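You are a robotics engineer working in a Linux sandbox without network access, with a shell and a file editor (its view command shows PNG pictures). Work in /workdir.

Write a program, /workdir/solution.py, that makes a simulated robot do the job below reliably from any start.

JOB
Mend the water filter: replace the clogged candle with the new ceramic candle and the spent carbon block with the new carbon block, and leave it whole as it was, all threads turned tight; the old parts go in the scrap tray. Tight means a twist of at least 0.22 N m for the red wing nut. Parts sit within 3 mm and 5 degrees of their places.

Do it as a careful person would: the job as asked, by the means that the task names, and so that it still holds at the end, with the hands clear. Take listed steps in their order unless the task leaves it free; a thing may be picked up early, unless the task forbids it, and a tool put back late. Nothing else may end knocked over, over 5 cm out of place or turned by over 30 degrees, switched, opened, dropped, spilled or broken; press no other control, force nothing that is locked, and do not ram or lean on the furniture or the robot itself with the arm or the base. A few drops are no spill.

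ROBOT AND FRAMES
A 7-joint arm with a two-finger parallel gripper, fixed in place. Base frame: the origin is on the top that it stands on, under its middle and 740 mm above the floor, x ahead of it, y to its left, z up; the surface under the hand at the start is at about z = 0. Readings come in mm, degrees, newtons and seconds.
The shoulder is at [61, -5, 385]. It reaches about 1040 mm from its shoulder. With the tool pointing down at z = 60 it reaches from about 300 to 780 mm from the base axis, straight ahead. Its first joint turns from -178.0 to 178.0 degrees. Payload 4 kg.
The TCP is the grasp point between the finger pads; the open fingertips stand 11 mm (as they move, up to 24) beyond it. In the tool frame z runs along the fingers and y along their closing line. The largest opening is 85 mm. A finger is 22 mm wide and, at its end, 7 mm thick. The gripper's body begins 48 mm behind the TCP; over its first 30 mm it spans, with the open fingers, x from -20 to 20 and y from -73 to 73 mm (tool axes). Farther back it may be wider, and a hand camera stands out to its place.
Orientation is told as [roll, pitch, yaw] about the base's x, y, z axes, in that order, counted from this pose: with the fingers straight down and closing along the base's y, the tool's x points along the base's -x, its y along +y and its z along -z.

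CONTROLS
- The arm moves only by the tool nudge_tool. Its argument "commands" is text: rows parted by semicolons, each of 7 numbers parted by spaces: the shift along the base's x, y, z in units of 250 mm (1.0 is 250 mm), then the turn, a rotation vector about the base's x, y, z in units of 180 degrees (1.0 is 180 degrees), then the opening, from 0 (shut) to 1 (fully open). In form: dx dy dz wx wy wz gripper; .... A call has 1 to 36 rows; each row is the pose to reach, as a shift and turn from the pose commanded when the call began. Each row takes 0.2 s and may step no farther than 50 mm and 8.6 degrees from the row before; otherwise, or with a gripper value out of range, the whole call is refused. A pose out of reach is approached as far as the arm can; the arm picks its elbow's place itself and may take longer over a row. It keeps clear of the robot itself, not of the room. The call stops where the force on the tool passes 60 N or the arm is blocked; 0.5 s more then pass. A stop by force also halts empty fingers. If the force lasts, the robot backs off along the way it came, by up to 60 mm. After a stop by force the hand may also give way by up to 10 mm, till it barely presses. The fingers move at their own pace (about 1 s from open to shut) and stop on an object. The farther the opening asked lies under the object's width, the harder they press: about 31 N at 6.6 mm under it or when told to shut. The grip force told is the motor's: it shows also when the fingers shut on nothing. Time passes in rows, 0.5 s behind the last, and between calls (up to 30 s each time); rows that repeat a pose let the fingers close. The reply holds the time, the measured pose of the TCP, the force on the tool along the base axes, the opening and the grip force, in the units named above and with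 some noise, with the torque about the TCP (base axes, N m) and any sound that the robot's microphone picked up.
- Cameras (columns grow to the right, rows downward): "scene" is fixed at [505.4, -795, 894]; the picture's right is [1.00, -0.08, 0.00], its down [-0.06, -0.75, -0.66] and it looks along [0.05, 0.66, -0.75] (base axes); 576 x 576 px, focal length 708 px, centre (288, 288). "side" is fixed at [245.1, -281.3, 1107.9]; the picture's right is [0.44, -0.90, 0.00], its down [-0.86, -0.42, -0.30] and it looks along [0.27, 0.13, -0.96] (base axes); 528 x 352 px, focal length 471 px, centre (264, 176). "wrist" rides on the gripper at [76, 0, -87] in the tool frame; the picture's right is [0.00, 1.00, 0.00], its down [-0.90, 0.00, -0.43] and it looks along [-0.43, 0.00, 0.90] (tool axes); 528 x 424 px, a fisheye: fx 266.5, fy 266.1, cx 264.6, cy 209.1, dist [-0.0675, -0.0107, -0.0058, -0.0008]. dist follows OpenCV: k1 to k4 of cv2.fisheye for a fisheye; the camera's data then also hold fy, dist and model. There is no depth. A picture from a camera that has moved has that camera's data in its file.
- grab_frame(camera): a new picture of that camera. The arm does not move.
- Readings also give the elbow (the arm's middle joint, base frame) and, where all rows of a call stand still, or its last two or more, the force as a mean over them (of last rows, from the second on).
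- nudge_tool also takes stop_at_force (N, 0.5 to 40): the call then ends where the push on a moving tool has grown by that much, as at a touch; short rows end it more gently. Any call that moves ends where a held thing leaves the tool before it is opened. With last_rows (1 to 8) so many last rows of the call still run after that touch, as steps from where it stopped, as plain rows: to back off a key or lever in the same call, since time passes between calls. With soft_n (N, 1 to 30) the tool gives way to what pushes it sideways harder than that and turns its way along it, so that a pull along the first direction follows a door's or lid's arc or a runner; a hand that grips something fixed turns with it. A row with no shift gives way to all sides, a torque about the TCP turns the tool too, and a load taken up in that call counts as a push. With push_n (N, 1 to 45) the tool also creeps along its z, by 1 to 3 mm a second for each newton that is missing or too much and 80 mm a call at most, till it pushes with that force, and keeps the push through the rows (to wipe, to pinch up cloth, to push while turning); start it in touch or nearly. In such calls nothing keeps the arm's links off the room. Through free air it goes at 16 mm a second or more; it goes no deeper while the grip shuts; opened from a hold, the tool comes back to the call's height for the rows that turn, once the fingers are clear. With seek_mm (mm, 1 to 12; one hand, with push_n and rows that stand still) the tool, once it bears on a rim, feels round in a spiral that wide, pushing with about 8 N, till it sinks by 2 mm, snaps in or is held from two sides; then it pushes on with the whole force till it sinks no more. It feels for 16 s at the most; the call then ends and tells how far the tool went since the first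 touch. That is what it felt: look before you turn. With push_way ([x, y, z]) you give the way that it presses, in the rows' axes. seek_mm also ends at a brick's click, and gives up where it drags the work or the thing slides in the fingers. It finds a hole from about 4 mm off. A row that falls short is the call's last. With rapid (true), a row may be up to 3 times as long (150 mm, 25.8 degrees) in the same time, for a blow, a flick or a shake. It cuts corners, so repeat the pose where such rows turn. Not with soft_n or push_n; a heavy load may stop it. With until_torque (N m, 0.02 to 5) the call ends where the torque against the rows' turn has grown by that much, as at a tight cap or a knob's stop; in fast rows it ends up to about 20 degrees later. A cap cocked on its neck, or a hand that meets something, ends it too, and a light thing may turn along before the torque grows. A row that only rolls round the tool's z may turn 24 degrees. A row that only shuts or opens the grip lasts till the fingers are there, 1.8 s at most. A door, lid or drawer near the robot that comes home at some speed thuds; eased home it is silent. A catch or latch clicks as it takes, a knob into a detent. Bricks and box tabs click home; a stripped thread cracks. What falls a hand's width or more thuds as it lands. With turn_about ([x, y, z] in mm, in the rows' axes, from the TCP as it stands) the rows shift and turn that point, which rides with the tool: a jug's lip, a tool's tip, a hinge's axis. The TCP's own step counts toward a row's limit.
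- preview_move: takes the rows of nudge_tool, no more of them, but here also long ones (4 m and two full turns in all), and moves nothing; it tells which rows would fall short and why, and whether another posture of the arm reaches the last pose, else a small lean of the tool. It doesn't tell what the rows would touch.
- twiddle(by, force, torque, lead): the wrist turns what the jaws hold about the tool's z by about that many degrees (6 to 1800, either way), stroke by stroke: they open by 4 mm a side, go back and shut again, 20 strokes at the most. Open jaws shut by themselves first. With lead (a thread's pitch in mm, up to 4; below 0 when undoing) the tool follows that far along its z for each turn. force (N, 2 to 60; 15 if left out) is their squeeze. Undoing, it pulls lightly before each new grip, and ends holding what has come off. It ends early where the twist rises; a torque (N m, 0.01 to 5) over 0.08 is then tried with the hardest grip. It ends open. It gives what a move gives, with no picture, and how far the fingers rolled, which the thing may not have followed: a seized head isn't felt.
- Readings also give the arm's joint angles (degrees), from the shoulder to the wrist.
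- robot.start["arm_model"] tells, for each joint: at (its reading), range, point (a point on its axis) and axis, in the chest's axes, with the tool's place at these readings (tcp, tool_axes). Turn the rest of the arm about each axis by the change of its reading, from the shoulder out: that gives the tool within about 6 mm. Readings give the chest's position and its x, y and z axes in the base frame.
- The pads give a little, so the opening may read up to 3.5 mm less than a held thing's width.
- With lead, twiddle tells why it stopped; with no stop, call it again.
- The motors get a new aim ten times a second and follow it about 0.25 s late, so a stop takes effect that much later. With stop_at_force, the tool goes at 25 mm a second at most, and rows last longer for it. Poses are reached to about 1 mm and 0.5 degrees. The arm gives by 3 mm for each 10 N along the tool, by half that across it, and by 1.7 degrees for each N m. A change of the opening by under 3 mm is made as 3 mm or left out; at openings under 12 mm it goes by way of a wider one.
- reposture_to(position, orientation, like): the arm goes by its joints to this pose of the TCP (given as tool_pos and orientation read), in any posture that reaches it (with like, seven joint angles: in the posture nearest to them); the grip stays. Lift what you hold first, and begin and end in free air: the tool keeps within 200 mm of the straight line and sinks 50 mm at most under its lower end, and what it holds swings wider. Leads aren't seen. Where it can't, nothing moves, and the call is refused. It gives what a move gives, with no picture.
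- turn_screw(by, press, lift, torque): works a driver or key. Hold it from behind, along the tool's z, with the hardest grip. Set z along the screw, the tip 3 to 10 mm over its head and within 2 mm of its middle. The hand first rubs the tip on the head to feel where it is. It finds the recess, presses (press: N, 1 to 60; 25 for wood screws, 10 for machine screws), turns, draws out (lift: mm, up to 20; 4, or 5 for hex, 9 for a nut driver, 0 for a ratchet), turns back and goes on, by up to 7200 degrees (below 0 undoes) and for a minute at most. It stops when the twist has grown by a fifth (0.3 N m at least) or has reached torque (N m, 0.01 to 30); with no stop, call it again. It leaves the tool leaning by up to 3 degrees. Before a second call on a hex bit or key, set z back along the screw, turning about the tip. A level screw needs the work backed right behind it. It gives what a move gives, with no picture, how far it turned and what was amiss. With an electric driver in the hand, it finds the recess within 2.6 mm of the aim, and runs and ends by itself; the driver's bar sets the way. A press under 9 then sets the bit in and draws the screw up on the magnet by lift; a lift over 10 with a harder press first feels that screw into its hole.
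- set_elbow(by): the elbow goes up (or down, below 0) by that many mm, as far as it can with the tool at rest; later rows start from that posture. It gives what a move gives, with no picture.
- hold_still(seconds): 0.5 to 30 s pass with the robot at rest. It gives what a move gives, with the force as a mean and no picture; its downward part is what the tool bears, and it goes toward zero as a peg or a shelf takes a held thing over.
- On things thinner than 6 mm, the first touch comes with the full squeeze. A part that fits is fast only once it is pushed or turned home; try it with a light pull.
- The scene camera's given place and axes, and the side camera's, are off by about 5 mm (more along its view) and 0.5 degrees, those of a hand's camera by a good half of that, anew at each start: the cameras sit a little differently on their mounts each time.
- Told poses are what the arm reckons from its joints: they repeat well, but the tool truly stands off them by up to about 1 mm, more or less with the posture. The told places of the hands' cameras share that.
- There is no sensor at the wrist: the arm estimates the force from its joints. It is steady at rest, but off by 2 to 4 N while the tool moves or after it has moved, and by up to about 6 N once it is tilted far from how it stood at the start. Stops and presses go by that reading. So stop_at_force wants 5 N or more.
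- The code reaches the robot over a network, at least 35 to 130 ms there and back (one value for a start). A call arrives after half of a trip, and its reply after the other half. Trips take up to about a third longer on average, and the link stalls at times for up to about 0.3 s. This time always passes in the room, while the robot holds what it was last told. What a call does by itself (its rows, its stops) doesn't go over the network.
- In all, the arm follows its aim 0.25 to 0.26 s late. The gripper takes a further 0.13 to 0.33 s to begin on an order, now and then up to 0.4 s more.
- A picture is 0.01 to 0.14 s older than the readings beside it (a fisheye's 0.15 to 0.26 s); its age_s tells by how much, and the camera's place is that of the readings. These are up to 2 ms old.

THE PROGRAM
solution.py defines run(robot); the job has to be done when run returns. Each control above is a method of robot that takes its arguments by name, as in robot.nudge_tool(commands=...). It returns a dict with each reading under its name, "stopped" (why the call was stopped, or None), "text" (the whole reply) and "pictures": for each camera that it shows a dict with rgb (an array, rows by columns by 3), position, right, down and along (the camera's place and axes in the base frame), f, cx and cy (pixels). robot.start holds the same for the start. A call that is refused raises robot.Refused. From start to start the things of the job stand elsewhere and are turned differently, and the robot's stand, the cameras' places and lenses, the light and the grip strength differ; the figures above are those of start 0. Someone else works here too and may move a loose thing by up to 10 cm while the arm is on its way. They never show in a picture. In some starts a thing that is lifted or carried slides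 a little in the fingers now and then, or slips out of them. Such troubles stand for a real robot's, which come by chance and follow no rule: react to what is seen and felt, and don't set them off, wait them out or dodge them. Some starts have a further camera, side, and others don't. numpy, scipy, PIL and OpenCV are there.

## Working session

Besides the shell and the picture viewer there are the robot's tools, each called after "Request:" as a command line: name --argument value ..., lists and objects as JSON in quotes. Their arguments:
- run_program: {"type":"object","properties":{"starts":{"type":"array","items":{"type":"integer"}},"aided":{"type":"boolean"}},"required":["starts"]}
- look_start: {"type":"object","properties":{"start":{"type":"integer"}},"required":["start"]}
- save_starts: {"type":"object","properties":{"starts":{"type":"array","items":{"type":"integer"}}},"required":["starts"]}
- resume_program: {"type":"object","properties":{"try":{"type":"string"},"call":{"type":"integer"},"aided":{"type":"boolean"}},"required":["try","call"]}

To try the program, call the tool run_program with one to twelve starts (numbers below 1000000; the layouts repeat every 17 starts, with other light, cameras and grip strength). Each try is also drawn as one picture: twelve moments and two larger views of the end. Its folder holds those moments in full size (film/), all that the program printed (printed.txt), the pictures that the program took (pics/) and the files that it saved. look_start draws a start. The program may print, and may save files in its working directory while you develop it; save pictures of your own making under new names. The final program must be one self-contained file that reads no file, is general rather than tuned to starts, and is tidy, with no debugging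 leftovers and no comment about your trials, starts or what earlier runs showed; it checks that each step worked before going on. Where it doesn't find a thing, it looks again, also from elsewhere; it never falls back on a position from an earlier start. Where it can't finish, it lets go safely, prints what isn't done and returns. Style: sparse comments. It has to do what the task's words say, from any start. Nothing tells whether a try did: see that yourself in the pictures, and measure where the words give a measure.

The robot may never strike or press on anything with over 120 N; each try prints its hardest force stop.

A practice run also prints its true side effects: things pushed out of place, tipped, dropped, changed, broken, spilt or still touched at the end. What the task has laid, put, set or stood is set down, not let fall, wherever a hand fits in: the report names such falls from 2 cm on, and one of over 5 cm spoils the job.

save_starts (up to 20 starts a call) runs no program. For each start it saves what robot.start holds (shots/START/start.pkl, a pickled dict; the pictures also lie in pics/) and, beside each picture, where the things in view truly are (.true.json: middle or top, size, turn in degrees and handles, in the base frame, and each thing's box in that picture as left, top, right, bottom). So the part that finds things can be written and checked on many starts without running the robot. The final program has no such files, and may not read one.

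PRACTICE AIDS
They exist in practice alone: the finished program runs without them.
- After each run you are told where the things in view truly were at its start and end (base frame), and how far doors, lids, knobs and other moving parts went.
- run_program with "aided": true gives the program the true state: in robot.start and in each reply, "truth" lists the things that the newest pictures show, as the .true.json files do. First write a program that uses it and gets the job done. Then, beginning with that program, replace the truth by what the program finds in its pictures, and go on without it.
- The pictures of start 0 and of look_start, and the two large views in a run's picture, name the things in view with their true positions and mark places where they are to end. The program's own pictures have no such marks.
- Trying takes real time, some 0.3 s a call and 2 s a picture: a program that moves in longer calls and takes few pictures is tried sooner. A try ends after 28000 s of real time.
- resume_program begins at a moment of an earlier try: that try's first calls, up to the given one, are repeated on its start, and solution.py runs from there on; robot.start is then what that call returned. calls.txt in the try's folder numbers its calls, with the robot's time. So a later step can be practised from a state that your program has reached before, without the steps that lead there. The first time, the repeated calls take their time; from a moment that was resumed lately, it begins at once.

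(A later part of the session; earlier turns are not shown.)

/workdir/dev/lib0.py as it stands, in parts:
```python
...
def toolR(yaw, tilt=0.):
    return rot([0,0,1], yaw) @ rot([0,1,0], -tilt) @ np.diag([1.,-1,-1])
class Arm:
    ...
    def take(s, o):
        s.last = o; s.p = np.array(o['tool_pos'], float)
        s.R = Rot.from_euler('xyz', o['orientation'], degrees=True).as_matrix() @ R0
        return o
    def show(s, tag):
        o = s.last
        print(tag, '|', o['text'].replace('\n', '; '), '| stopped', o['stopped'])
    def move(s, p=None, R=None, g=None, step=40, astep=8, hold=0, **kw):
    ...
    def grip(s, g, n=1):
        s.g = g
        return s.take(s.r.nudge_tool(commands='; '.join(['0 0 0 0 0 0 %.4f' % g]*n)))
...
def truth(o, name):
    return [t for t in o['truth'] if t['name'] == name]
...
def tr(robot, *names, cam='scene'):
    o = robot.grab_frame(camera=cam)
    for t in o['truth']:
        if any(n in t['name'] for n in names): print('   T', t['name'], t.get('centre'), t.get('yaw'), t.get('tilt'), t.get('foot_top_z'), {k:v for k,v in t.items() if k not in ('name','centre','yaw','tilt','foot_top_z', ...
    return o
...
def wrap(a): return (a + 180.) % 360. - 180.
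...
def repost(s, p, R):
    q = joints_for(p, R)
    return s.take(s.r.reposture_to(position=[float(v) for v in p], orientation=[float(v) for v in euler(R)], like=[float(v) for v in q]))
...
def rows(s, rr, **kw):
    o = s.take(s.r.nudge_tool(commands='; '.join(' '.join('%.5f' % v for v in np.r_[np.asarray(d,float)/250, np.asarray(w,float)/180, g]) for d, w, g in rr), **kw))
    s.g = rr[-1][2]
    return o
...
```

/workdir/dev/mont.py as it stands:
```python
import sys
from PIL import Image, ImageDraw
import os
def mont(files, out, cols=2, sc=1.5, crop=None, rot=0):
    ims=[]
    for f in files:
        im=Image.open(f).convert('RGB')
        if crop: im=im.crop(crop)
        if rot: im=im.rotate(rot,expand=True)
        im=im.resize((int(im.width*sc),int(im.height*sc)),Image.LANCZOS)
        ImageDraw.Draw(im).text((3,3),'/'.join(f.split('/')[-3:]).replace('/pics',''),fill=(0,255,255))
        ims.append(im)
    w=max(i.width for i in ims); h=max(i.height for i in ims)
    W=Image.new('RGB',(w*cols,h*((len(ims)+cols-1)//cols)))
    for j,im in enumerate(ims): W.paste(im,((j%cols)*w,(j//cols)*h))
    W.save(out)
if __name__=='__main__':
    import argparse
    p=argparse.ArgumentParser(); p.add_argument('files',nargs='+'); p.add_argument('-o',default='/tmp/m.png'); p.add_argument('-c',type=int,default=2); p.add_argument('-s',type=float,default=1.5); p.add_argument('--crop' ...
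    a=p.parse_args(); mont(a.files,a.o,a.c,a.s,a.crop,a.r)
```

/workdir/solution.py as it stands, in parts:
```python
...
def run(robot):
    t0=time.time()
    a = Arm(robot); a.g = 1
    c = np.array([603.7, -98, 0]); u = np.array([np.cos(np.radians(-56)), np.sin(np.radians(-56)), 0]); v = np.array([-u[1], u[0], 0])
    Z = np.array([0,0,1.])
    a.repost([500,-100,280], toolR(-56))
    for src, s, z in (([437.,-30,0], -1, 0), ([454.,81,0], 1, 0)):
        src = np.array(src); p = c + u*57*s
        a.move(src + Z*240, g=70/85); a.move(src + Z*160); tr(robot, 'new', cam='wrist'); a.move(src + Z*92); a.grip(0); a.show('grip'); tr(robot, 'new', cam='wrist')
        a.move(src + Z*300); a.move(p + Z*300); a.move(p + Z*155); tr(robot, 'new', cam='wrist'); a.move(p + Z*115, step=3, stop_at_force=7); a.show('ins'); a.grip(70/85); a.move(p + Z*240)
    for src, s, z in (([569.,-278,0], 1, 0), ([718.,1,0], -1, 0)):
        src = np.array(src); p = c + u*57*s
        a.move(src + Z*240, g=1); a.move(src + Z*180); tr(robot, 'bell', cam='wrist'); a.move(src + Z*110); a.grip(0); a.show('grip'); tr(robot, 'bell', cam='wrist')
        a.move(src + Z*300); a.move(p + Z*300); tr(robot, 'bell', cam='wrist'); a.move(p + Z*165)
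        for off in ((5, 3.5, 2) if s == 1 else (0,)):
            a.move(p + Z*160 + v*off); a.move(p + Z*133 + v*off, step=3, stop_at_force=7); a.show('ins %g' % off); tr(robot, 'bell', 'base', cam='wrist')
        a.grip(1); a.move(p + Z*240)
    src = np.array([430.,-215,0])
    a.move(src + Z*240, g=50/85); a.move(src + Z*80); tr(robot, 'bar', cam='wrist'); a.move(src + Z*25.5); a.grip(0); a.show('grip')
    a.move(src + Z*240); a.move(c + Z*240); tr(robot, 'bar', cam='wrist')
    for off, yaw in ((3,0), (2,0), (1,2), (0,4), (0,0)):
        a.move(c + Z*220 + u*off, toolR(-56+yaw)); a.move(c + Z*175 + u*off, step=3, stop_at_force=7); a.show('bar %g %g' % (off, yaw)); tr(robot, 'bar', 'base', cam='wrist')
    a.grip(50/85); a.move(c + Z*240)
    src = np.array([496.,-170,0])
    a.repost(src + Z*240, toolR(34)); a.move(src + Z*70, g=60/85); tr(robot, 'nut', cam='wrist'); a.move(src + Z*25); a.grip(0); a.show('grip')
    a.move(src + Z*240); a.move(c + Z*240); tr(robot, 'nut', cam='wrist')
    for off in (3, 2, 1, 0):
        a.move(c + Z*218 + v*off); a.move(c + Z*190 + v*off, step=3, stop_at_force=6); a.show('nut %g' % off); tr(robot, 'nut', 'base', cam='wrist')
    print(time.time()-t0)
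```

```bash
cd /workdir/runs/010_start0; ls film; awk '$2>390 && $2<404' calls.txt | tr '\n' ';'; ls pics/*.png | tr '\n' ' '; cd pics;  python3 /workdir/dev/mont.py $(ls *_wrist.png | head -20 | tail -20) -r 180 -s 0.7 -c 5 -o /tmp/a.png
```

```text
00_240s.png
01_253s.png
02_266s.png
03_280s.png
04_303s.png
05_321s.png
06_357s.png
07_377s.png
08_398s.png
09_421s.png
10_444s.png
11_464s.png
238 390.8 s nudge_tool;239 391.8 s nudge_tool;240 391.9 s grab_frame;241 392.9 s nudge_tool;242 394.9 s nudge_tool;243 395.0 s grab_frame;244 396.7 s nudge_tool;245 398.3 s nudge_tool;246 398.4 s grab_frame;247 400.5 s nudge_tool;248 401.3 s nudge_tool;249 402.5 s nudge_tool;250 402.6 s grab_frame;pics/235_wrist.png pics/238_wrist.png pics/243_wrist.png pics/249_wrist.png pics/252_wrist.png pics/257_wrist.png pics/263_wrist.png pics/266_wrist.png pics/269_wrist.png pics/274_wrist.png pics/277_wrist.png pics/280_wrist.png pics/285_wrist.png pics/288_wrist.png pics/292_wrist.png pics/296_wrist.png pics/301_wrist.png pics/306_wrist.png pics/310_wrist.png pics/313_wrist.png pics/316_wrist.png pics/319_wrist.png pics/322_wrist.png pics/328_wrist.png pics/333_wrist.png pics/336_wrist.png pics/339_wrist.png pics/342_wrist.png pics/345_wrist.png 
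```

View /tmp/a.png

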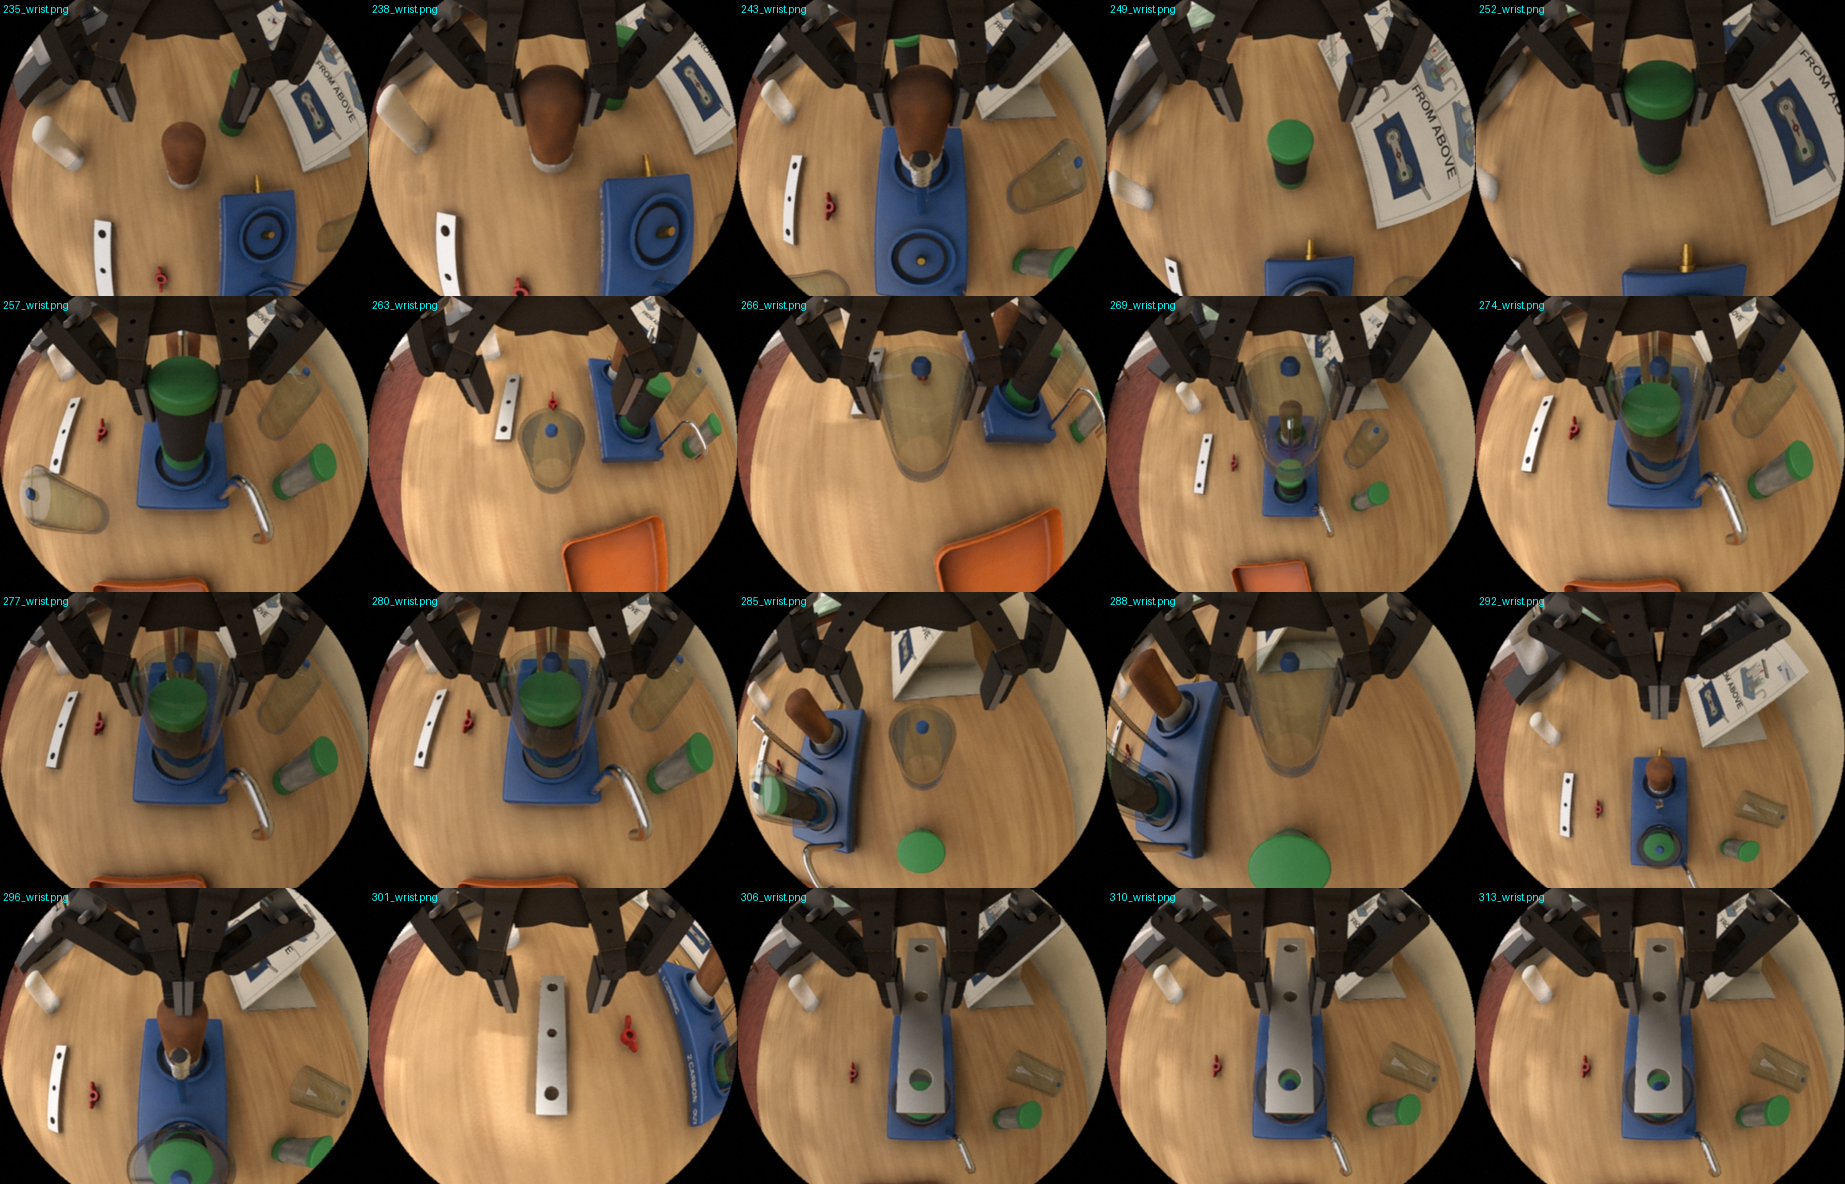

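```bash
cd /workdir && cat > dev/e8.py <<'E'
def run(robot):
    t0=time.time()
    a = Arm(robot); a.g = 0
    c = np.array([603.7, -98, 0]); u = np.array([np.cos(np.radians(-56)), np.sin(np.radians(-56)), 0]); v = np.array([-u[1], u[0], 0])
    Z = np.array([0,0,1.])
    src = np.array([718.,1,0]); p = c - u*57
    for k in range(3):
        o = a.move(src + Z*280, step=6); a.show('lift')
        if not o['stopped']: break
        o = tr(robot, 'bell', cam='wrist'); b = [t for t in truth(o, 'filter bell') if t['centre'][2] < 90][0]
        if b['tilt'] > 20: return
        src = np.array(b['centre'])*[1,1,0]; a.grip(1); a.move(src + Z*200); a.move(src + Z*110); a.grip(0)
    a.move(p + Z*300); a.move(p + Z*160); a.move(p + Z*133, step=3, stop_at_force=7); a.show('ins'); a.grip(1); a.move(p + Z*240)
    src = np.array([430.,-215,0])
    a.move(src + Z*240, g=50/85); a.move(src + Z*80); tr(robot, 'bar', cam='wrist'); a.move(src + Z*25.5); a.grip(0); a.show('grip')
    a.move(src + Z*240); a.move(c + Z*240); tr(robot, 'bar', cam='wrist')
    for off, yaw in ((1.5,0), (0,2), (0,3), (0,0)):
        a.move(c + Z*220 + u*off, toolR(-56+yaw)); a.move(c + Z*175 + u*off, step=3, stop_at_force=7); a.show('bar %g %g' % (off, yaw)); tr(robot, 'bar', 'base', cam='wrist')
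    a.grip(50/85); a.move(c + Z*240)
    src = np.array([496.,-170,0])
    a.repost(src + Z*240, toolR(34)); a.move(src + Z*70, g=60/85)
    for k in range(3):
        a.take(robot.hold_still(seconds=1)); o = tr(robot, 'nut', cam='wrist'); n = truth(o, 'red wing nut')[0]
    src = np.array(n['centre'])*[1,1,0]; h = n['yaw'] - 90
    a.move(src + Z*70, toolR(h)); a.move(src + Z*25); a.grip(0); a.show('grip')
    a.move(src + Z*240); a.move(c + Z*240, toolR(34)); tr(robot, 'nut', cam='wrist')
    for off in (3, 2, 1, 0):
        a.move(c + Z*218 + v*off); a.move(c + Z*190 + v*off, step=3, stop_at_force=6); a.show('nut %g' % off); tr(robot, 'nut', 'base', cam='wrist')
    print(time.time()-t0)
E
cat dev/lib0.py dev/e8.py > solution.py
```

```text
(no output)
```

Request:
resume_program --try "010_start0" --call 242 --aided true

```text
start 0: the program ran to its end; ended at 473 s after 54 calls; force stops 0; side effects: twin nut is still touched; picture: runs/011_start0/film.png
truly, at the start (base frame, mm): filter base middle [614.0, -102.0, 94.0], turned -56.0 degrees; new ceramic candle middle [274.0, -116.0, 55.0], turned 129.0 degrees; filter bell middle [572.0, -51.0, 98.0], turned -56.0 degrees; new carbon block middle [454.0, 81.0, 54.0], turned 12.0 degrees; filter bell middle [636.0, -145.0, 98.0], turned -56.0 degrees; clamp bar middle [604.0, -98.0, 163.0], turned -56.0 degrees; red wing nut middle [604.0, -98.0, 178.0], turned -56.0 degrees; clogged candle middle [572.0, -51.0, 85.0], turned -56.0 degrees; spent carbon block middle [636.0, -145.0, 84.0], turned -56.0 degrees; twin scrap top [757.0, -375.0, 4.0], turned -45.0 degrees; leaflet middle [535.0, 298.0, 133.0], turned -48.0 degrees
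truly, at the end (base frame, mm): filter base middle [613.0, -102.0, 94.0], turned -56.0 degrees; new ceramic candle middle [274.0, -116.0, 55.0], turned 129.0 degrees; filter bell middle [571.0, -51.0, 98.0], turned -56.0 degrees; new carbon block middle [636.0, -146.0, 84.0], turned 13.0 degrees; filter bell middle [636.0, -145.0, 98.0], turned -55.0 degrees; clamp bar middle [604.0, -98.0, 163.0], turned -56.0 degrees; red wing nut middle [605.0, -97.0, 195.0], turned 124.0 degrees; clogged candle middle [571.0, -50.0, 85.0], turned -56.0 degrees; spent carbon block middle [777.0, -87.0, 54.0], turned -57.0 degrees; twin scrap top [757.0, -375.0, 4.0], turned -45.0 degrees; scrap tray middle [757.0, -375.0, 18.0], turned -45.0 degrees; leaflet middle [535.0, 298.0, 133.0], turned -48.0 degrees
] -53.0 0 [157.0, 170.0] {}
bar 0 0 | 438.8 [604.0,-98.3,183.0] [-0.2,-0.2,124.2] [-0.5,0.7,-0.6] [0.08,0.11,0.14] 26.0 31.1 j=[-7, 46, 6, 81, -6, 54, -41] stopped in row 16: the force on the tool changed by as much as was asked; the commanded pose now lies on the row's line, as far along as the tool got STOP
   T filter base [613.0, -102.0, 94.0] -56.0 0 [0.0, 187.0] {}
   T clamp bar [604.0, -98.0, 163.0] -56.0 0 [157.0, 169.0] {}
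   T red wing nut [496.0, -170.0, 9.0] 126.0 0 [0.0, 18.0] {}
   T red wing nut [496.0, -170.0, 9.0] 126.0 0 [0.0, 18.0] {}
   T red wing nut [496.0, -170.0, 9.0] 126.0 0 [0.0, 18.0] {}
grip | 457.3 [495.4,-169.7,24.6] [-0.2,-0.3,-143.9] [-1.0,1.5,1.2] [0.04,-0.08,0.06] 41.1 30.7 j=[-22, 56, -1, 102, 3, 23, 55] mean force: [-1.01, 1.44, 1.16]
   T red wing nut [604.0, -98.0, 226.0] 124.0 1 [216.0, 235.0] {}
nut 3 | 464.4 [606.2,-96.8,211.3] [0.1,0.0,-145.8] [-0.1,0.6,0.6] [-0.08,0.03,0.01] 41.1 30.0 j=[-11, 44, -1, 79, 1, 57, 44] stopped in row 5: the force on the tool changed by as much as was asked; the commanded pose now lies on the row's line, as far along as the tool got STOP
   T filter base [613.0, -102.0, 94.0] -56.0 0 [0.0, 187.0] {}
   T red wing nut [606.0, -96.0, 196.0] 124.0 4 [186.0, 206.0] {}
nut 2 | 467.0 [606.0,-96.6,211.1] [0.1,0.0,-145.8] [0.0,1.7,2.3] [-0.26,0.11,-0.06] 41.1 30.2 j=[-11, 44, -1, 79, 1, 57, 44] stopped in row 5: the force on the tool changed by as much as was asked; the commanded pose now lies on the row's line, as far along as the tool got STOP
   T filter base [613.0, -102.0, 94.0] -56.0 0 [0.0, 187.0] {}
   T red wing nut [606.0, -96.0, 196.0] 124.0 4 [186.0, 206.0] {}
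nut 1 | 470.0 [603.1,-98.1,200.9] [0.1,0.0,-145.9] [-1.0,0.3,-1.0] [-0.12,-0.15,0.2] 41.1 31.0 j=[-11, 44, -1, 80, 1, 56, 44] stopped in row 8: the force on the tool changed by as much as was asked; the commanded pose now lies on the row's line, as far along as the tool got STOP
   T filter base [613.0, -102.0, 94.0] -56.0 0 [0.0, 187.0] {}
   T red wing nut [603.0, -98.0, 185.0] 124.0 0 [176.0, 195.0] {}
nut 0 | 472.5 [604.4,-97.7,210.5] [0.1,0.0,-145.8] [-1.0,0.5,3.1] [0.04,-0.17,0.03] 41.1 30.8 j=[-11, 43, -1, 80, 1, 57, 44] stopped in row 5: the force on the tool changed by as much as was asked; the commanded pose now lies on the row's line, as far along as the tool got STOP
   T filter base [613.0, -102.0, 94.0] -56.0 0 [0.0, 187.0] {}
   T red wing nut [605.0, -97.0, 195.0] 124.0 1 [186.0, 204.0] {}
112.18560409545898
```

```bash
cd /workdir && d=$(ls -d runs/* | tail -1); echo $d; grep -v "T new\|T filter base" $d/printed.txt | cut -c1-170 | head -22; tail -3 $d/calls.txt
```

```text
runs/011_start0
lift | 401.3 [718.0,1.3,280.7] [0.0,0.1,124.1] [1.0,2.8,-2.3] [-0.55,-0.02,0.11] 58.3 30.6 j=[2, 55, 6, 42, -5, 84, -54] 
ins | 407.6 [572.1,-50.7,139.0] [0.1,0.0,124.1] [-1.3,0.4,1.9] [0.04,-0.06,0.13] 58.3 30.2 j=[-3, 46, 4, 92, -4, 43, -46] stopped in row 10: the force on the tool changed
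   T clamp bar [430.0, -215.0, 6.0] -56.0 0 [0.0, 12.0] {}
grip | 416.9 [430.2,-214.9,25.9] [0.1,0.1,124.0] [-0.9,-0.5,1.5] [0.18,-0.07,-0.1] 26.0 30.9 j=[-28, 53, 3, 110, -8, 17, -18] mean force: [-0.81, -0.47, 1.21]
   T clamp bar [604.0, -99.0, 219.0] -56.0 0 [213.0, 226.0] {}
bar 1.5 0 | 424.7 [605.4,-98.9,213.0] [0.1,0.0,124.1] [-0.8,0.4,0.0] [0.05,-0.07,0.01] 26.0 30.3 j=[-7, 43, 6, 79, -5, 58, -42] stopped in row 6: the force on the tool ch
   T clamp bar [605.0, -99.0, 193.0] -56.0 0 [187.0, 199.0] {}
bar 0 2 | 429.4 [603.3,-98.1,182.9] [-0.2,0.2,125.9] [-1.9,-0.4,1.2] [0.09,-0.17,-0.02] 26.0 30.5 j=[-7, 45, 6, 82, -5, 53, -40] stopped in row 16: the force on the tool 
   T clamp bar [604.0, -98.0, 163.0] -54.0 0 [157.0, 169.0] {}
bar 0 3 | 434.0 [604.0,-97.9,183.4] [0.2,0.0,126.8] [-0.4,2.2,0.6] [-0.21,-0.17,-0.01] 26.0 30.9 j=[-7, 46, 6, 81, -5, 54, -39] stopped in row 16: the force on the tool c
   T clamp bar [604.0, -98.0, 164.0] -53.0 0 [157.0, 170.0] {}
bar 0 0 | 438.8 [604.0,-98.3,183.0] [-0.2,-0.2,124.2] [-0.5,0.7,-0.6] [0.08,0.11,0.14] 26.0 31.1 j=[-7, 46, 6, 81, -6, 54, -41] stopped in row 16: the force on the tool c
   T clamp bar [604.0, -98.0, 163.0] -56.0 0 [157.0, 169.0] {}
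   T red wing nut [496.0, -170.0, 9.0] 126.0 0 [0.0, 18.0] {}
   T red wing nut [496.0, -170.0, 9.0] 126.0 0 [0.0, 18.0] {}
   T red wing nut [496.0, -170.0, 9.0] 126.0 0 [0.0, 18.0] {}
grip | 457.3 [495.4,-169.7,24.6] [-0.2,-0.3,-143.9] [-1.0,1.5,1.2] [0.04,-0.08,0.06] 41.1 30.7 j=[-22, 56, -1, 102, 3, 23, 55] mean force: [-1.01, 1.44, 1.16]
   T red wing nut [604.0, -98.0, 226.0] 124.0 1 [216.0, 235.0] {}
nut 3 | 464.4 [606.2,-96.8,211.3] [0.1,0.0,-145.8] [-0.1,0.6,0.6] [-0.08,0.03,0.01] 41.1 30.0 j=[-11, 44, -1, 79, 1, 57, 44] stopped in row 5: the force on the tool chang
   T red wing nut [606.0, -96.0, 196.0] 124.0 4 [186.0, 206.0] {}
nut 2 | 467.0 [606.0,-96.6,211.1] [0.1,0.0,-145.8] [0.0,1.7,2.3] [-0.26,0.11,-0.06] 41.1 30.2 j=[-11, 44, -1, 79, 1, 57, 44] stopped in row 5: the force on the tool chang
   T red wing nut [606.0, -96.0, 196.0] 124.0 4 [186.0, 206.0] {}
294 470.9 s nudge_tool
295 472.5 s nudge_tool
296 472.6 s grab_frame
```

```bash
cd /workdir && tail -6 runs/011_start0/calls.txt; cat > dev/e9.py <<'E'
def run(robot):
    t0=time.time()
    a = Arm(robot); a.g = 0; G = 50/85
    a.show('start')
    for k in range(14):
        o = a.rows([([0,0,-0.625*i/12],[0,0,-15*i],0) for i in range(1,13)], until_torque=0.3); a.show('turned %d' % k)
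        if k in (0,1,2) or o['stopped']: tr(robot, 'nut', 'base', cam='wrist')
        if o['stopped']:
            break
        a.rows([([0,0,0],[0,0,0],G)]+[([0,0,0],[0,0,22.5*i],G) for i in range(1,9)])
        a.grip(0)
    for i in range(16):
        a.rows([([0,0,0],[0,0,-2],0)]*4); a.show('more')
        if i%4==3: tr(robot, 'nut', 'base', cam='wrist')
    print(time.time()-t0)
E
cat dev/lib0.py dev/e9.py > solution.py
```

```text
291 467.9 s nudge_tool
292 470.0 s nudge_tool
293 470.1 s grab_frame
294 470.9 s nudge_tool
295 472.5 s nudge_tool
296 472.6 s grab_frame
```

Request:
resume_program --try "011_start0" --call 292 --aided true

```text
start 0: the program ran to its end; ended at 562 s after 46 calls; force stops 0; side effects: twin nut is still touched; picture: runs/012_start0/film.png
truly, at the start (base frame, mm): filter base middle [614.0, -102.0, 94.0], turned -56.0 degrees; new ceramic candle middle [274.0, -116.0, 55.0], turned 129.0 degrees; filter bell middle [572.0, -51.0, 98.0], turned -56.0 degrees; new carbon block middle [454.0, 81.0, 54.0], turned 12.0 degrees; filter bell middle [636.0, -145.0, 98.0], turned -56.0 degrees; clamp bar middle [604.0, -98.0, 163.0], turned -56.0 degrees; red wing nut middle [604.0, -98.0, 178.0], turned -56.0 degrees; clogged candle middle [572.0, -51.0, 85.0], turned -56.0 degrees; spent carbon block middle [636.0, -145.0, 84.0], turned -56.0 degrees; twin scrap top [757.0, -375.0, 4.0], turned -45.0 degrees; leaflet middle [535.0, 298.0, 133.0], turned -48.0 degrees
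truly, at the end (base frame, mm): filter base middle [614.0, -102.0, 94.0], turned -56.0 degrees; new ceramic candle middle [274.0, -116.0, 55.0], turned 129.0 degrees; filter bell middle [571.0, -51.0, 98.0], turned -56.0 degrees; new carbon block middle [636.0, -146.0, 84.0], turned 13.0 degrees; filter bell middle [636.0, -145.0, 98.0], turned -55.0 degrees; clamp bar middle [604.0, -98.0, 163.0], turned -56.0 degrees; red wing nut middle [603.0, -98.0, 181.0], turned -154.0 degrees; clogged candle middle [571.0, -50.0, 85.0], turned -56.0 degrees; spent carbon block middle [777.0, -87.0, 54.0], turned -57.0 degrees; twin scrap top [757.0, -375.0, 4.0], turned -45.0 degrees; scrap tray middle [757.0, -375.0, 18.0], turned -45.0 degrees; leaflet middle [535.0, 298.0, 133.0], turned -48.0 degrees
0.04,0.0] 41.1 30.6 j=[-12, 44, -3, 80, 3, 55, -31] mean force: [0.5, 0.17, 0.23]
   T filter base [614.0, -102.0, 94.0] -56.0 0 [0.0, 187.0] {}
   T red wing nut [603.0, -98.0, 181.0] -130.0 0 [172.0, 190.0] {}
more | 546.1 [604.9,-99.2,197.8] [0.0,0.2,139.3] [0.5,0.2,0.6] [-0.06,0.01,0.14] 41.1 30.7 j=[-12, 44, -3, 80, 3, 55, -32] mean force: [0.51, 0.24, 0.51]
more | 547.5 [604.8,-99.2,197.8] [0.0,0.2,137.0] [-0.6,0.7,0.9] [-0.19,-0.06,0.05] 41.1 30.6 j=[-12, 44, -2, 80, 2, 55, -34] mean force: [-0.62, 0.68, 0.93]
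more | 548.8 [604.8,-99.3,197.8] [0.0,0.2,135.3] [-1.1,0.7,-0.3] [-0.24,-0.06,0.0] 41.1 30.3 j=[-11, 44, -2, 80, 2, 55, -36] mean force: [-1.05, 0.62, -0.3]
more | 550.2 [604.7,-99.3,197.7] [0.0,0.2,133.0] [-0.9,2.1,1.3] [-0.28,-0.07,0.2] 41.1 30.8 j=[-11, 44, -1, 80, 1, 55, -37] mean force: [-0.86, 2.06, 1.3]
   T filter base [614.0, -102.0, 94.0] -56.0 0 [0.0, 187.0] {}
   T red wing nut [603.0, -98.0, 181.0] -138.0 0 [172.0, 190.0] {}
more | 551.7 [604.7,-99.3,197.7] [0.0,0.2,131.3] [0.2,1.2,0.0] [-0.07,0.04,0.13] 41.1 30.7 j=[-11, 44, -1, 80, 1, 55, -39] mean force: [0.07, 1.19, -0.08]
more | 553.1 [604.6,-99.4,197.7] [0.0,0.2,129.3] [-1.4,1.7,0.7] [-0.13,-0.1,0.04] 41.1 30.6 j=[-10, 44, 0, 80, 0, 55, -40] mean force: [-1.33, 1.66, 0.64]
more | 554.5 [604.6,-99.4,197.7] [0.0,0.3,126.9] [0.4,-0.9,-1.2] [-0.23,0.14,0.11] 41.1 30.4 j=[-10, 44, 1, 80, 0, 55, -42] mean force: [0.24, -0.89, -1.23]
more | 555.8 [604.5,-99.4,197.7] [0.0,0.3,125.2] [0.9,-0.3,0.0] [-0.4,0.23,0.05] 41.1 31.1 j=[-10, 44, 1, 80, -1, 55, -44] mean force: [0.81, -0.28, -0.05]
   T filter base [614.0, -102.0, 94.0] -56.0 0 [0.0, 187.0] {}
   T red wing nut [603.0, -98.0, 181.0] -146.0 0 [172.0, 190.0] {}
more | 557.5 [604.5,-99.4,197.7] [0.0,0.4,123.0] [-0.1,-0.3,0.0] [-0.35,0.04,-0.11] 41.1 30.8 j=[-9, 44, 2, 80, -1, 55, -46] mean force: [-0.02, -0.62, -0.1]
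more | 558.9 [604.4,-99.3,197.8] [0.1,0.4,121.1] [-2.1,-2.0,-1.9] [-0.03,-0.05,-0.07] 41.1 30.9 j=[-9, 44, 2, 80, -2, 55, -47] mean force: [-2.12, -1.86, -1.77]
more | 560.3 [604.4,-99.4,197.8] [0.1,0.4,118.8] [-2.9,-1.8,0.1] [0.07,-0.14,0.0] 41.1 31.1 j=[-9, 44, 3, 80, -2, 55, -49] mean force: [-2.83, -1.71, 0.11]
more | 561.7 [604.3,-99.4,197.8] [0.0,0.4,117.1] [-3.0,-0.1,1.0] [-0.26,-0.19,0.04] 41.1 30.2 j=[-8, 44, 3, 80, -2, 55, -51] mean force: [-3.16, -0.11, 1.09]
   T filter base [614.0, -102.0, 94.0] -56.0 0 [0.0, 187.0] {}
   T red wing nut [603.0, -98.0, 181.0] -154.0 0 [172.0, 190.0] {}
178.08265709877014
```

```bash
cd /workdir && d=$(ls -d runs/* | tail -1); echo $d; cat $d/printed.txt | cut -c1-250 | head -32
```

```text
runs/012_start0
start | 470.0 [603.4,-98.1,200.7] [0.1,0.0,-145.9] [-1.0,0.3,-1.0] [-0.12,-0.15,0.2] 41.1 31.0 j=[-11, 44, -1, 80, 1, 56, 44] stopped in row 8: the force on the tool changed by as much as was asked; the commanded pose now lies on the row's line, as f
turned 0 | 473.4 [603.7,-98.0,200.2] [0.0,0.2,34.0] [-1.0,-2.2,-1.9] [-0.1,-0.19,0.06] 41.1 30.8 j=[16, 52, 50, 81, -41, 66, -106] 
   T filter base [614.0, -102.0, 94.0] -56.0 0 [0.0, 187.0] {}
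   T red wing nut [603.0, -98.0, 185.0] -56.0 0 [176.0, 194.0] {}
turned 1 | 484.9 [602.1,-99.0,201.6] [0.1,0.5,33.9] [-7.3,-2.7,0.7] [-0.01,-0.23,-0.07] 41.1 30.1 j=[14, 51, 47, 81, -38, 65, -108] 
   T filter base [614.0, -102.0, 94.0] -56.0 0 [0.0, 187.0] {}
   T red wing nut [603.0, -98.0, 184.0] 124.0 0 [175.0, 193.0] {}
turned 2 | 493.8 [601.8,-99.3,200.7] [0.0,0.4,34.0] [-3.0,-0.5,0.7] [-0.35,0.0,0.1] 41.1 30.6 j=[13, 50, 43, 81, -35, 63, -110] 
   T filter base [614.0, -102.0, 94.0] -56.0 0 [0.0, 187.0] {}
   T red wing nut [603.0, -98.0, 184.0] -56.0 0 [175.0, 193.0] {}
turned 3 | 503.1 [602.1,-98.8,199.6] [0.0,0.3,33.9] [-4.0,-3.2,0.8] [-0.1,0.05,0.02] 41.1 30.8 j=[10, 48, 38, 81, -31, 61, -113] 
turned 4 | 513.6 [602.4,-98.6,199.3] [0.0,0.3,33.9] [-5.7,-2.9,2.3] [0.05,0.04,0.02] 41.1 30.4 j=[12, 49, 42, 81, -34, 63, -110] 
turned 5 | 522.4 [602.5,-98.8,198.7] [0.0,0.5,33.9] [-5.2,-3.3,0.1] [0.1,-0.2,-0.22] 41.1 30.9 j=[10, 48, 38, 81, -31, 62, -113] 
turned 6 | 530.8 [601.9,-99.1,198.1] [0.0,0.3,33.7] [-3.7,-0.8,0.2] [-0.36,0.25,0.16] 41.1 30.5 j=[13, 50, 44, 82, -36, 63, -110] 
turned 7 | 539.0 [605.0,-98.9,197.8] [0.0,0.3,148.8] [-0.7,0.4,0.8] [-0.05,-0.23,-0.12] 41.1 30.6 j=[-13, 45, -5, 80, 5, 55, -24] stopped in row 5: the torque grew by the amount asked; the commanded pose is now the measured one STOP
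   T filter base [614.0, -102.0, 94.0] -56.0 0 [0.0, 187.0] {}
   T red wing nut [603.0, -98.0, 181.0] -122.0 0 [172.0, 190.0] {}
more | 540.5 [605.0,-99.0,197.8] [0.0,0.3,147.2] [-0.5,0.8,0.7] [-0.11,-0.15,-0.06] 41.1 30.8 j=[-13, 44, -5, 80, 4, 55, -26] mean force: [-0.53, 0.58, 0.61]
more | 541.8 [605.0,-99.0,197.8] [0.0,0.3,145.1] [0.3,0.0,-0.3] [0.05,0.0,-0.04] 41.1 30.3 j=[-13, 44, -4, 80, 4, 55, -27] mean force: [0.35, 0.02, -0.25]
more | 543.2 [604.9,-99.1,197.8] [0.0,0.3,143.3] [0.1,0.3,-0.3] [-0.02,-0.09,0.05] 41.1 30.6 j=[-13, 44, -4, 80, 4, 55, -29] mean force: [0.05, 0.22, -0.29]
more | 544.6 [604.9,-99.1,197.8] [0.0,0.3,141.2] [0.5,0.3,0.3] [0.04,-0.04,0.0] 41.1 30.6 j=[-12, 44, -3, 80, 3, 55, -31] mean force: [0.5, 0.17, 0.23]
   T filter base [614.0, -102.0, 94.0] -56.0 0 [0.0, 187.0] {}
   T red wing nut [603.0, -98.0, 181.0] -130.0 0 [172.0, 190.0] {}
more | 546.1 [604.9,-99.2,197.8] [0.0,0.2,139.3] [0.5,0.2,0.6] [-0.06,0.01,0.14] 41.1 30.7 j=[-12, 44, -3, 80, 3, 55, -32] mean force: [0.51, 0.24, 0.51]
more | 547.5 [604.8,-99.2,197.8] [0.0,0.2,137.0] [-0.6,0.7,0.9] [-0.19,-0.06,0.05] 41.1 30.6 j=[-12, 44, -2, 80, 2, 55, -34] mean force: [-0.62, 0.68, 0.93]
more | 548.8 [604.8,-99.3,197.8] [0.0,0.2,135.3] [-1.1,0.7,-0.3] [-0.24,-0.06,0.0] 41.1 30.3 j=[-11, 44, -2, 80, 2, 55, -36] mean force: [-1.05, 0.62, -0.3]
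more | 550.2 [604.7,-99.3,197.7] [0.0,0.2,133.0] [-0.9,2.1,1.3] [-0.28,-0.07,0.2] 41.1 30.8 j=[-11, 44, -1, 80, 1, 55, -37] mean force: [-0.86, 2.06, 1.3]
   T filter base [614.0, -102.0, 94.0] -56.0 0 [0.0, 187.0] {}
   T red wing nut [603.0, -98.0, 181.0] -138.0 0 [172.0, 190.0] {}
more | 551.7 [604.7,-99.3,197.7] [0.0,0.2,131.3] [0.2,1.2,0.0] [-0.07,0.04,0.13] 41.1 30.7 j=[-11, 44, -1, 80, 1, 55, -39] mean force: [0.07, 1.19, -0.08]
more | 553.1 [604.6,-99.4,197.7] [0.0,0.2,129.3] [-1.4,1.7,0.7] [-0.13,-0.1,0.04] 41.1 30.6 j=[-10, 44, 0, 80, 0, 55, -40] mean force: [-1.33, 1.66, 0.64]
more | 554.5 [604.6,-99.4,197.7] [0.0,0.3,126.9] [0.4,-0.9,-1.2] [-0.23,0.14,0.11] 41.1 30.4 j=[-10, 44, 1, 80, 0, 55, -42] mean force: [0.24, -0.89, -1.23]
```

```bash
cd /workdir && tail -24 runs/012_start0/calls.txt | head -6; cat > dev/e10.py <<'E'
def run(robot):
    t0=time.time()
    a = Arm(robot); a.g = 0; G = 50/85
    c = np.array([603.5, -98.2, 0]); Z = np.array([0,0,1.])
    a.show('start')
    h = -122 - 90 + 180
    a.grip(G); a.move(c + Z*196.5, toolR(h + 180 - 90)); a.move(c + Z*196.5, toolR(h + 90 - 90)); a.show('x')
    a.move(c + Z*225); a.repost(c + Z*225, toolR(h)); a.show('x')
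    o = tr(robot, 'nut', cam='wrist'); n = truth(o, 'red wing nut')[0]
    h = wrap(n['yaw'] + 90)
    if abs(wrap(h - 60)) > 90: h = wrap(h + 180)
    a.repost(c + Z*225, toolR(h)); a.move(c + Z*196.5); a.grip(0); a.show('grip')
    for k in range(4):
        a.rows([([0,0,-0.625*i/12],[0,0,-15*i],0) for i in range(1,13)], until_torque=0.6); a.show('turned %d' % k)
        tr(robot, 'nut', 'base', cam='wrist')
        if a.last['stopped']: break
        if k == 3: break
        a.rows([([0,0,0],[0,0,0],G)]+[([0,0,0],[0,0,22.5*i],G) for i in range(1,9)])
        a.grip(0)
    for i in range(30):
        a.rows([([0,0,0],[0,0,-4],0)]*4); a.show('more')
        if i%3==2: tr(robot, 'nut', 'base', cam='wrist')
    print(time.time()-t0)
E
cat dev/lib0.py dev/e10.py > solution.py
```

```text
315 534.8 s nudge_tool
316 536.7 s nudge_tool
317 539.0 s nudge_tool
318 539.1 s grab_frame
319 540.5 s nudge_tool
320 541.8 s nudge_tool
```

Request:
resume_program --try "012_start0" --call 317 --aided true

```text
start 0: the program ran to its end; ended at 632 s after 63 calls; force stops 0; side effects: twin nut is still touched; picture: runs/013_start0/film.png
truly, at the start (base frame, mm): filter base middle [614.0, -102.0, 94.0], turned -56.0 degrees; new ceramic candle middle [274.0, -116.0, 55.0], turned 129.0 degrees; filter bell middle [572.0, -51.0, 98.0], turned -56.0 degrees; new carbon block middle [454.0, 81.0, 54.0], turned 12.0 degrees; filter bell middle [636.0, -145.0, 98.0], turned -56.0 degrees; clamp bar middle [604.0, -98.0, 163.0], turned -56.0 degrees; red wing nut middle [604.0, -98.0, 178.0], turned -56.0 degrees; clogged candle middle [572.0, -51.0, 85.0], turned -56.0 degrees; spent carbon block middle [636.0, -145.0, 84.0], turned -56.0 degrees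; twin scrap top [757.0, -375.0, 4.0], turned -45.0 degrees; leaflet middle [535.0, 298.0, 133.0], turned -48.0 degrees
truly, at the end (base frame, mm): filter base middle [614.0, -102.0, 94.0], turned -56.0 degrees; new ceramic candle middle [274.0, -116.0, 55.0], turned 129.0 degrees; filter bell middle [571.0, -51.0, 98.0], turned -56.0 degrees; new carbon block middle [636.0, -146.0, 84.0], turned 13.0 degrees; filter bell middle [636.0, -145.0, 98.0], turned -55.0 degrees; clamp bar middle [604.0, -98.0, 163.0], turned -56.0 degrees; red wing nut middle [603.0, -98.0, 178.0], turned 118.0 degrees; clogged candle middle [571.0, -50.0, 85.0], turned -56.0 degrees; spent carbon block middle [777.0, -87.0, 54.0], turned -57.0 degrees; twin scrap top [757.0, -375.0, 4.0], turned -45.0 degrees; scrap tray middle [757.0, -375.0, 18.0], turned -45.0 degrees; leaflet middle [535.0, 298.0, 133.0], turned -48.0 degrees
6.0 0 [0.0, 187.0] {}
   T red wing nut [603.0, -98.0, 178.0] 165.0 0 [169.0, 187.0] {}
more | 616.9 [603.8,-97.9,194.6] [0.0,-0.1,72.2] [-1.0,4.1,0.6] [-0.02,0.05,0.09] 41.1 30.8 j=[13, 50, 44, 82, -37, 63, -70] mean force: [-1.08, 4.02, 0.58]
more | 618.2 [603.8,-97.9,194.6] [0.0,-0.2,68.1] [1.6,4.2,1.0] [-0.13,-0.05,-0.01] 41.1 29.9 j=[14, 51, 46, 82, -39, 64, -73] mean force: [1.5, 4.2, 0.93]
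more | 619.6 [603.8,-98.0,194.6] [0.0,-0.2,64.2] [-1.1,4.7,-0.6] [-0.14,-0.26,0.02] 41.1 31.3 j=[14, 51, 47, 82, -39, 64, -77] mean force: [-1.01, 4.62, -0.74]
   T filter base [614.0, -102.0, 94.0] -56.0 0 [0.0, 187.0] {}
   T red wing nut [603.0, -98.0, 178.0] 154.0 0 [169.0, 187.0] {}
more | 621.1 [603.8,-98.0,194.6] [0.0,-0.2,60.1] [-1.4,2.9,-0.5] [-0.38,-0.3,0.15] 41.1 30.3 j=[15, 51, 48, 82, -40, 64, -80] mean force: [-1.46, 3.05, -0.48]
more | 622.5 [603.8,-98.0,194.6] [0.0,-0.2,56.2] [0.2,1.0,0.1] [0.09,-0.05,0.18] 41.1 30.2 j=[15, 52, 48, 82, -41, 65, -84] mean force: [0.18, 1.11, 0.12]
more | 623.9 [603.8,-98.0,194.6] [0.0,-0.3,51.8] [-1.7,1.8,0.3] [-0.14,-0.33,0.04] 41.1 30.4 j=[15, 52, 49, 82, -41, 65, -88] mean force: [-1.53, 1.61, 0.3]
   T filter base [614.0, -102.0, 94.0] -56.0 0 [0.0, 187.0] {}
   T red wing nut [603.0, -98.0, 178.0] 141.0 0 [169.0, 187.0] {}
more | 625.3 [603.8,-98.0,194.5] [0.0,-0.3,48.0] [-2.3,1.1,0.6] [0.02,-0.27,0.17] 41.1 30.5 j=[16, 52, 50, 82, -42, 65, -91] mean force: [-1.72, 0.99, 0.13]
more | 626.7 [603.8,-98.0,194.5] [0.0,-0.3,44.1] [0.4,0.5,1.1] [0.05,-0.05,0.24] 41.1 30.2 j=[16, 52, 51, 82, -43, 66, -94] mean force: [-0.16, 1.07, 1.34]
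more | 628.1 [603.8,-98.0,194.5] [0.1,-0.3,40.1] [-0.8,2.3,1.3] [-0.41,-0.32,0.07] 41.1 30.4 j=[16, 53, 52, 82, -43, 66, -98] mean force: [-1.3, 1.75, 1.3]
   T filter base [614.0, -102.0, 94.0] -56.0 0 [0.0, 187.0] {}
   T red wing nut [603.0, -98.0, 178.0] 130.0 0 [169.0, 187.0] {}
more | 629.5 [603.9,-98.0,194.4] [0.1,0.0,35.9] [1.1,-0.3,0.5] [0.09,0.13,0.02] 41.1 30.7 j=[17, 53, 52, 82, -44, 67, -102] mean force: [0.41, 0.64, 1.3]
more | 630.9 [603.6,-98.0,194.2] [0.2,0.0,32.2] [0.0,0.3,0.0] [-0.17,-0.17,0.11] 41.1 30.8 j=[17, 54, 53, 82, -44, 67, -105] mean force: [0.12, 0.15, 0.43]
more | 632.3 [603.6,-98.0,194.1] [0.2,0.0,28.3] [-1.1,1.2,1.4] [0.1,-0.14,0.22] 41.1 30.3 j=[17, 54, 54, 82, -45, 68, -109] mean force: [-0.66, 0.57, 0.51]
   T filter base [614.0, -102.0, 94.0] -56.0 0 [0.0, 187.0] {}
   T red wing nut [603.0, -98.0, 178.0] 118.0 0 [169.0, 187.0] {}
180.3060908317566
```

```bash
cd /workdir && d=$(ls -d runs/* | tail -1); echo $d; cat $d/printed.txt | sed 's/mean force.*//; s/j=\[.*\] //' | cut -c1-170 | head -50
```

```text
runs/013_start0
start | 539.0 [605.1,-98.8,197.8] [0.0,0.3,148.8] [-0.7,0.4,0.8] [-0.05,-0.23,-0.12] 41.1 31.1 stopped in row 5: the torque grew by the amount asked; the commanded pose i
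x | 546.4 [603.2,-96.9,196.2] [-0.2,0.2,148.0] [0.5,0.4,-1.5] [-0.16,-0.03,0.14] 49.5 0.1 
x | 548.2 [603.4,-97.5,224.6] [-0.2,0.1,148.1] [-0.5,0.0,-0.6] [-0.02,-0.17,-0.14] 49.5 0.1 
   T red wing nut [603.0, -98.0, 181.0] -122.0 0 [172.0, 190.0] {}
grip | 560.7 [603.1,-97.7,197.3] [0.1,-0.2,-32.0] [-2.6,2.9,0.1] [-0.1,-0.58,0.11] 41.1 31.0 
turned 0 | 564.0 [603.6,-98.1,196.8] [-0.2,0.1,147.8] [1.2,2.5,1.7] [-0.24,-0.13,0.05] 41.1 31.1 
   T filter base [614.0, -102.0, 94.0] -56.0 0 [0.0, 187.0] {}
   T red wing nut [603.0, -98.0, 180.0] 58.0 0 [171.0, 189.0] {}
turned 1 | 572.3 [603.4,-98.1,195.9] [-0.2,-0.2,147.9] [-0.1,-0.5,0.0] [0.16,-0.11,-0.23] 41.1 30.8 
   T filter base [614.0, -102.0, 94.0] -56.0 0 [0.0, 187.0] {}
   T red wing nut [603.0, -98.0, 180.0] -122.0 0 [171.0, 189.0] {}
turned 2 | 580.9 [603.5,-98.2,195.5] [-0.1,0.1,147.7] [-0.1,1.5,0.4] [-0.06,-0.04,-0.15] 41.1 30.3 
   T filter base [614.0, -102.0, 94.0] -56.0 0 [0.0, 187.0] {}
   T red wing nut [603.0, -98.0, 179.0] 57.0 0 [170.0, 188.0] {}
turned 3 | 590.0 [603.5,-97.9,194.9] [0.0,0.0,147.9] [-2.7,2.6,0.8] [-0.18,-0.36,0.1] 41.1 30.3 
   T filter base [614.0, -102.0, 94.0] -56.0 0 [0.0, 187.0] {}
   T red wing nut [603.0, -98.0, 178.0] -123.0 0 [169.0, 187.0] {}
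more | 591.4 [603.5,-97.9,194.9] [0.0,0.0,144.0] [-0.2,1.5,0.2] [-0.11,-0.2,0.15] 41.1 30.7 
more | 592.8 [603.6,-97.9,194.9] [0.0,0.0,140.1] [0.5,0.5,-0.5] [0.11,-0.1,0.08] 41.1 30.4 
more | 594.2 [603.6,-97.9,194.9] [0.0,0.0,136.1] [0.1,0.2,1.0] [0.01,-0.06,-0.03] 41.1 30.6 
   T filter base [614.0, -102.0, 94.0] -56.0 0 [0.0, 187.0] {}
   T red wing nut [603.0, -98.0, 178.0] -135.0 0 [169.0, 187.0] {}
more | 595.7 [603.6,-97.9,194.9] [0.0,-0.1,132.1] [-0.9,2.7,0.3] [-0.22,-0.23,-0.09] 41.1 30.4 
more | 597.0 [603.6,-97.9,194.8] [-0.1,-0.1,128.0] [-1.3,2.2,0.7] [0.18,-0.4,0.01] 41.1 30.2 
more | 598.4 [603.6,-97.9,194.8] [-0.1,-0.2,124.2] [-1.2,3.3,-0.7] [-0.13,-0.24,-0.17] 41.1 30.7 
   T filter base [614.0, -102.0, 94.0] -56.0 0 [0.0, 187.0] {}
   T red wing nut [603.0, -98.0, 178.0] -147.0 0 [169.0, 187.0] {}
more | 599.9 [603.6,-97.9,194.8] [-0.1,-0.2,120.2] [-0.1,3.4,-0.5] [-0.02,-0.18,0.07] 41.1 31.0 
more | 601.3 [603.6,-97.9,194.8] [-0.1,-0.1,116.0] [-1.0,2.4,0.5] [-0.1,-0.18,-0.08] 41.1 30.2 
more | 602.7 [603.6,-97.9,194.8] [-0.1,-0.2,112.1] [-1.8,5.0,-0.1] [-0.4,-0.35,0.06] 41.1 30.1 
   T filter base [614.0, -102.0, 94.0] -56.0 0 [0.0, 187.0] {}
   T red wing nut [603.0, -98.0, 178.0] -159.0 0 [169.0, 187.0] {}
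more | 604.1 [603.7,-97.9,194.8] [-0.1,-0.2,107.9] [-0.8,3.5,0.6] [-0.02,-0.24,0.12] 41.1 30.5 
more | 605.5 [603.7,-97.9,194.8] [-0.1,0.0,104.1] [-1.0,1.7,0.1] [0.16,-0.27,0.01] 41.1 30.5 
more | 606.9 [603.7,-97.9,194.7] [-0.1,-0.1,100.2] [0.7,5.4,0.2] [-0.18,0.04,0.01] 41.1 30.7 
   T filter base [614.0, -102.0, 94.0] -56.0 0 [0.0, 187.0] {}
   T red wing nut [603.0, -98.0, 178.0] -171.0 0 [169.0, 187.0] {}
more | 608.4 [603.7,-97.9,194.7] [-0.1,-0.2,96.0] [-1.5,4.7,1.2] [-0.13,-0.29,-0.03] 41.1 30.5 
more | 609.8 [603.7,-97.8,194.7] [0.0,0.1,92.2] [-0.7,2.8,0.3] [0.08,-0.39,0.0] 41.1 30.6 
more | 611.1 [603.7,-97.9,194.7] [0.0,0.0,88.1] [-0.4,4.2,0.4] [-0.13,-0.25,-0.05] 41.1 30.8 
   T filter base [614.0, -102.0, 94.0] -56.0 0 [0.0, 187.0] {}
   T red wing nut [603.0, -98.0, 178.0] 177.0 0 [169.0, 187.0] {}
more | 612.6 [603.7,-97.9,194.7] [0.0,-0.1,84.0] [1.0,3.5,-0.6] [0.13,-0.05,0.06] 41.1 30.4 
more | 614.0 [603.7,-97.9,194.7] [0.0,-0.2,80.1] [1.0,4.7,-0.2] [-0.12,0.19,0.02] 41.1 30.2 
more | 615.4 [603.8,-98.0,194.6] [0.0,-0.3,76.1] [-2.5,3.0,1.5] [0.17,-0.39,-0.01] 41.1 30.4 
   T filter base [614.0, -102.0, 94.0] -56.0 0 [0.0, 187.0] {}
   T red wing nut [603.0, -98.0, 178.0] 165.0 0 [169.0, 187.0] {}
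more | 616.9 [603.8,-97.9,194.6] [0.0,-0.1,72.2] [-1.0,4.1,0.6] [-0.02,0.05,0.09] 41.1 30.8 
more | 618.2 [603.8,-97.9,194.6] [0.0,-0.2,68.1] [1.6,4.2,1.0] [-0.13,-0.05,-0.01] 41.1 29.9 
more | 619.6 [603.8,-98.0,194.6] [0.0,-0.2,64.2] [-1.1,4.7,-0.6] [-0.14,-0.26,0.02] 41.1 31.3 
```

```bash
cd /workdir && tail -2 runs/013_start0/calls.txt; cat > dev/e10.py <<'E'
def run(robot):
    t0=time.time()
    a = Arm(robot); a.g = 0; G = 50/85
    a.rows([([0,0,0],[0,0,0],G)]+[([0,0,0],[0,0,22.5*i],G) for i in range(1,9)]); a.show('open')
    a.take(robot.hold_still(seconds=1)); a.show('still')
    a.grip(0); a.show('grip')
    for i in range(30):
        a.rows([([0,0,0],[0,0,-6],0)]*4); a.show('more')
        if i%3==2: tr(robot, 'nut', 'base', cam='wrist')
    a.grip(G); a.show('open')
    print(time.time()-t0)
E
cat dev/lib0.py dev/e10.py > solution.py
```

```text
379 632.3 s nudge_tool
380 632.4 s grab_frame
```

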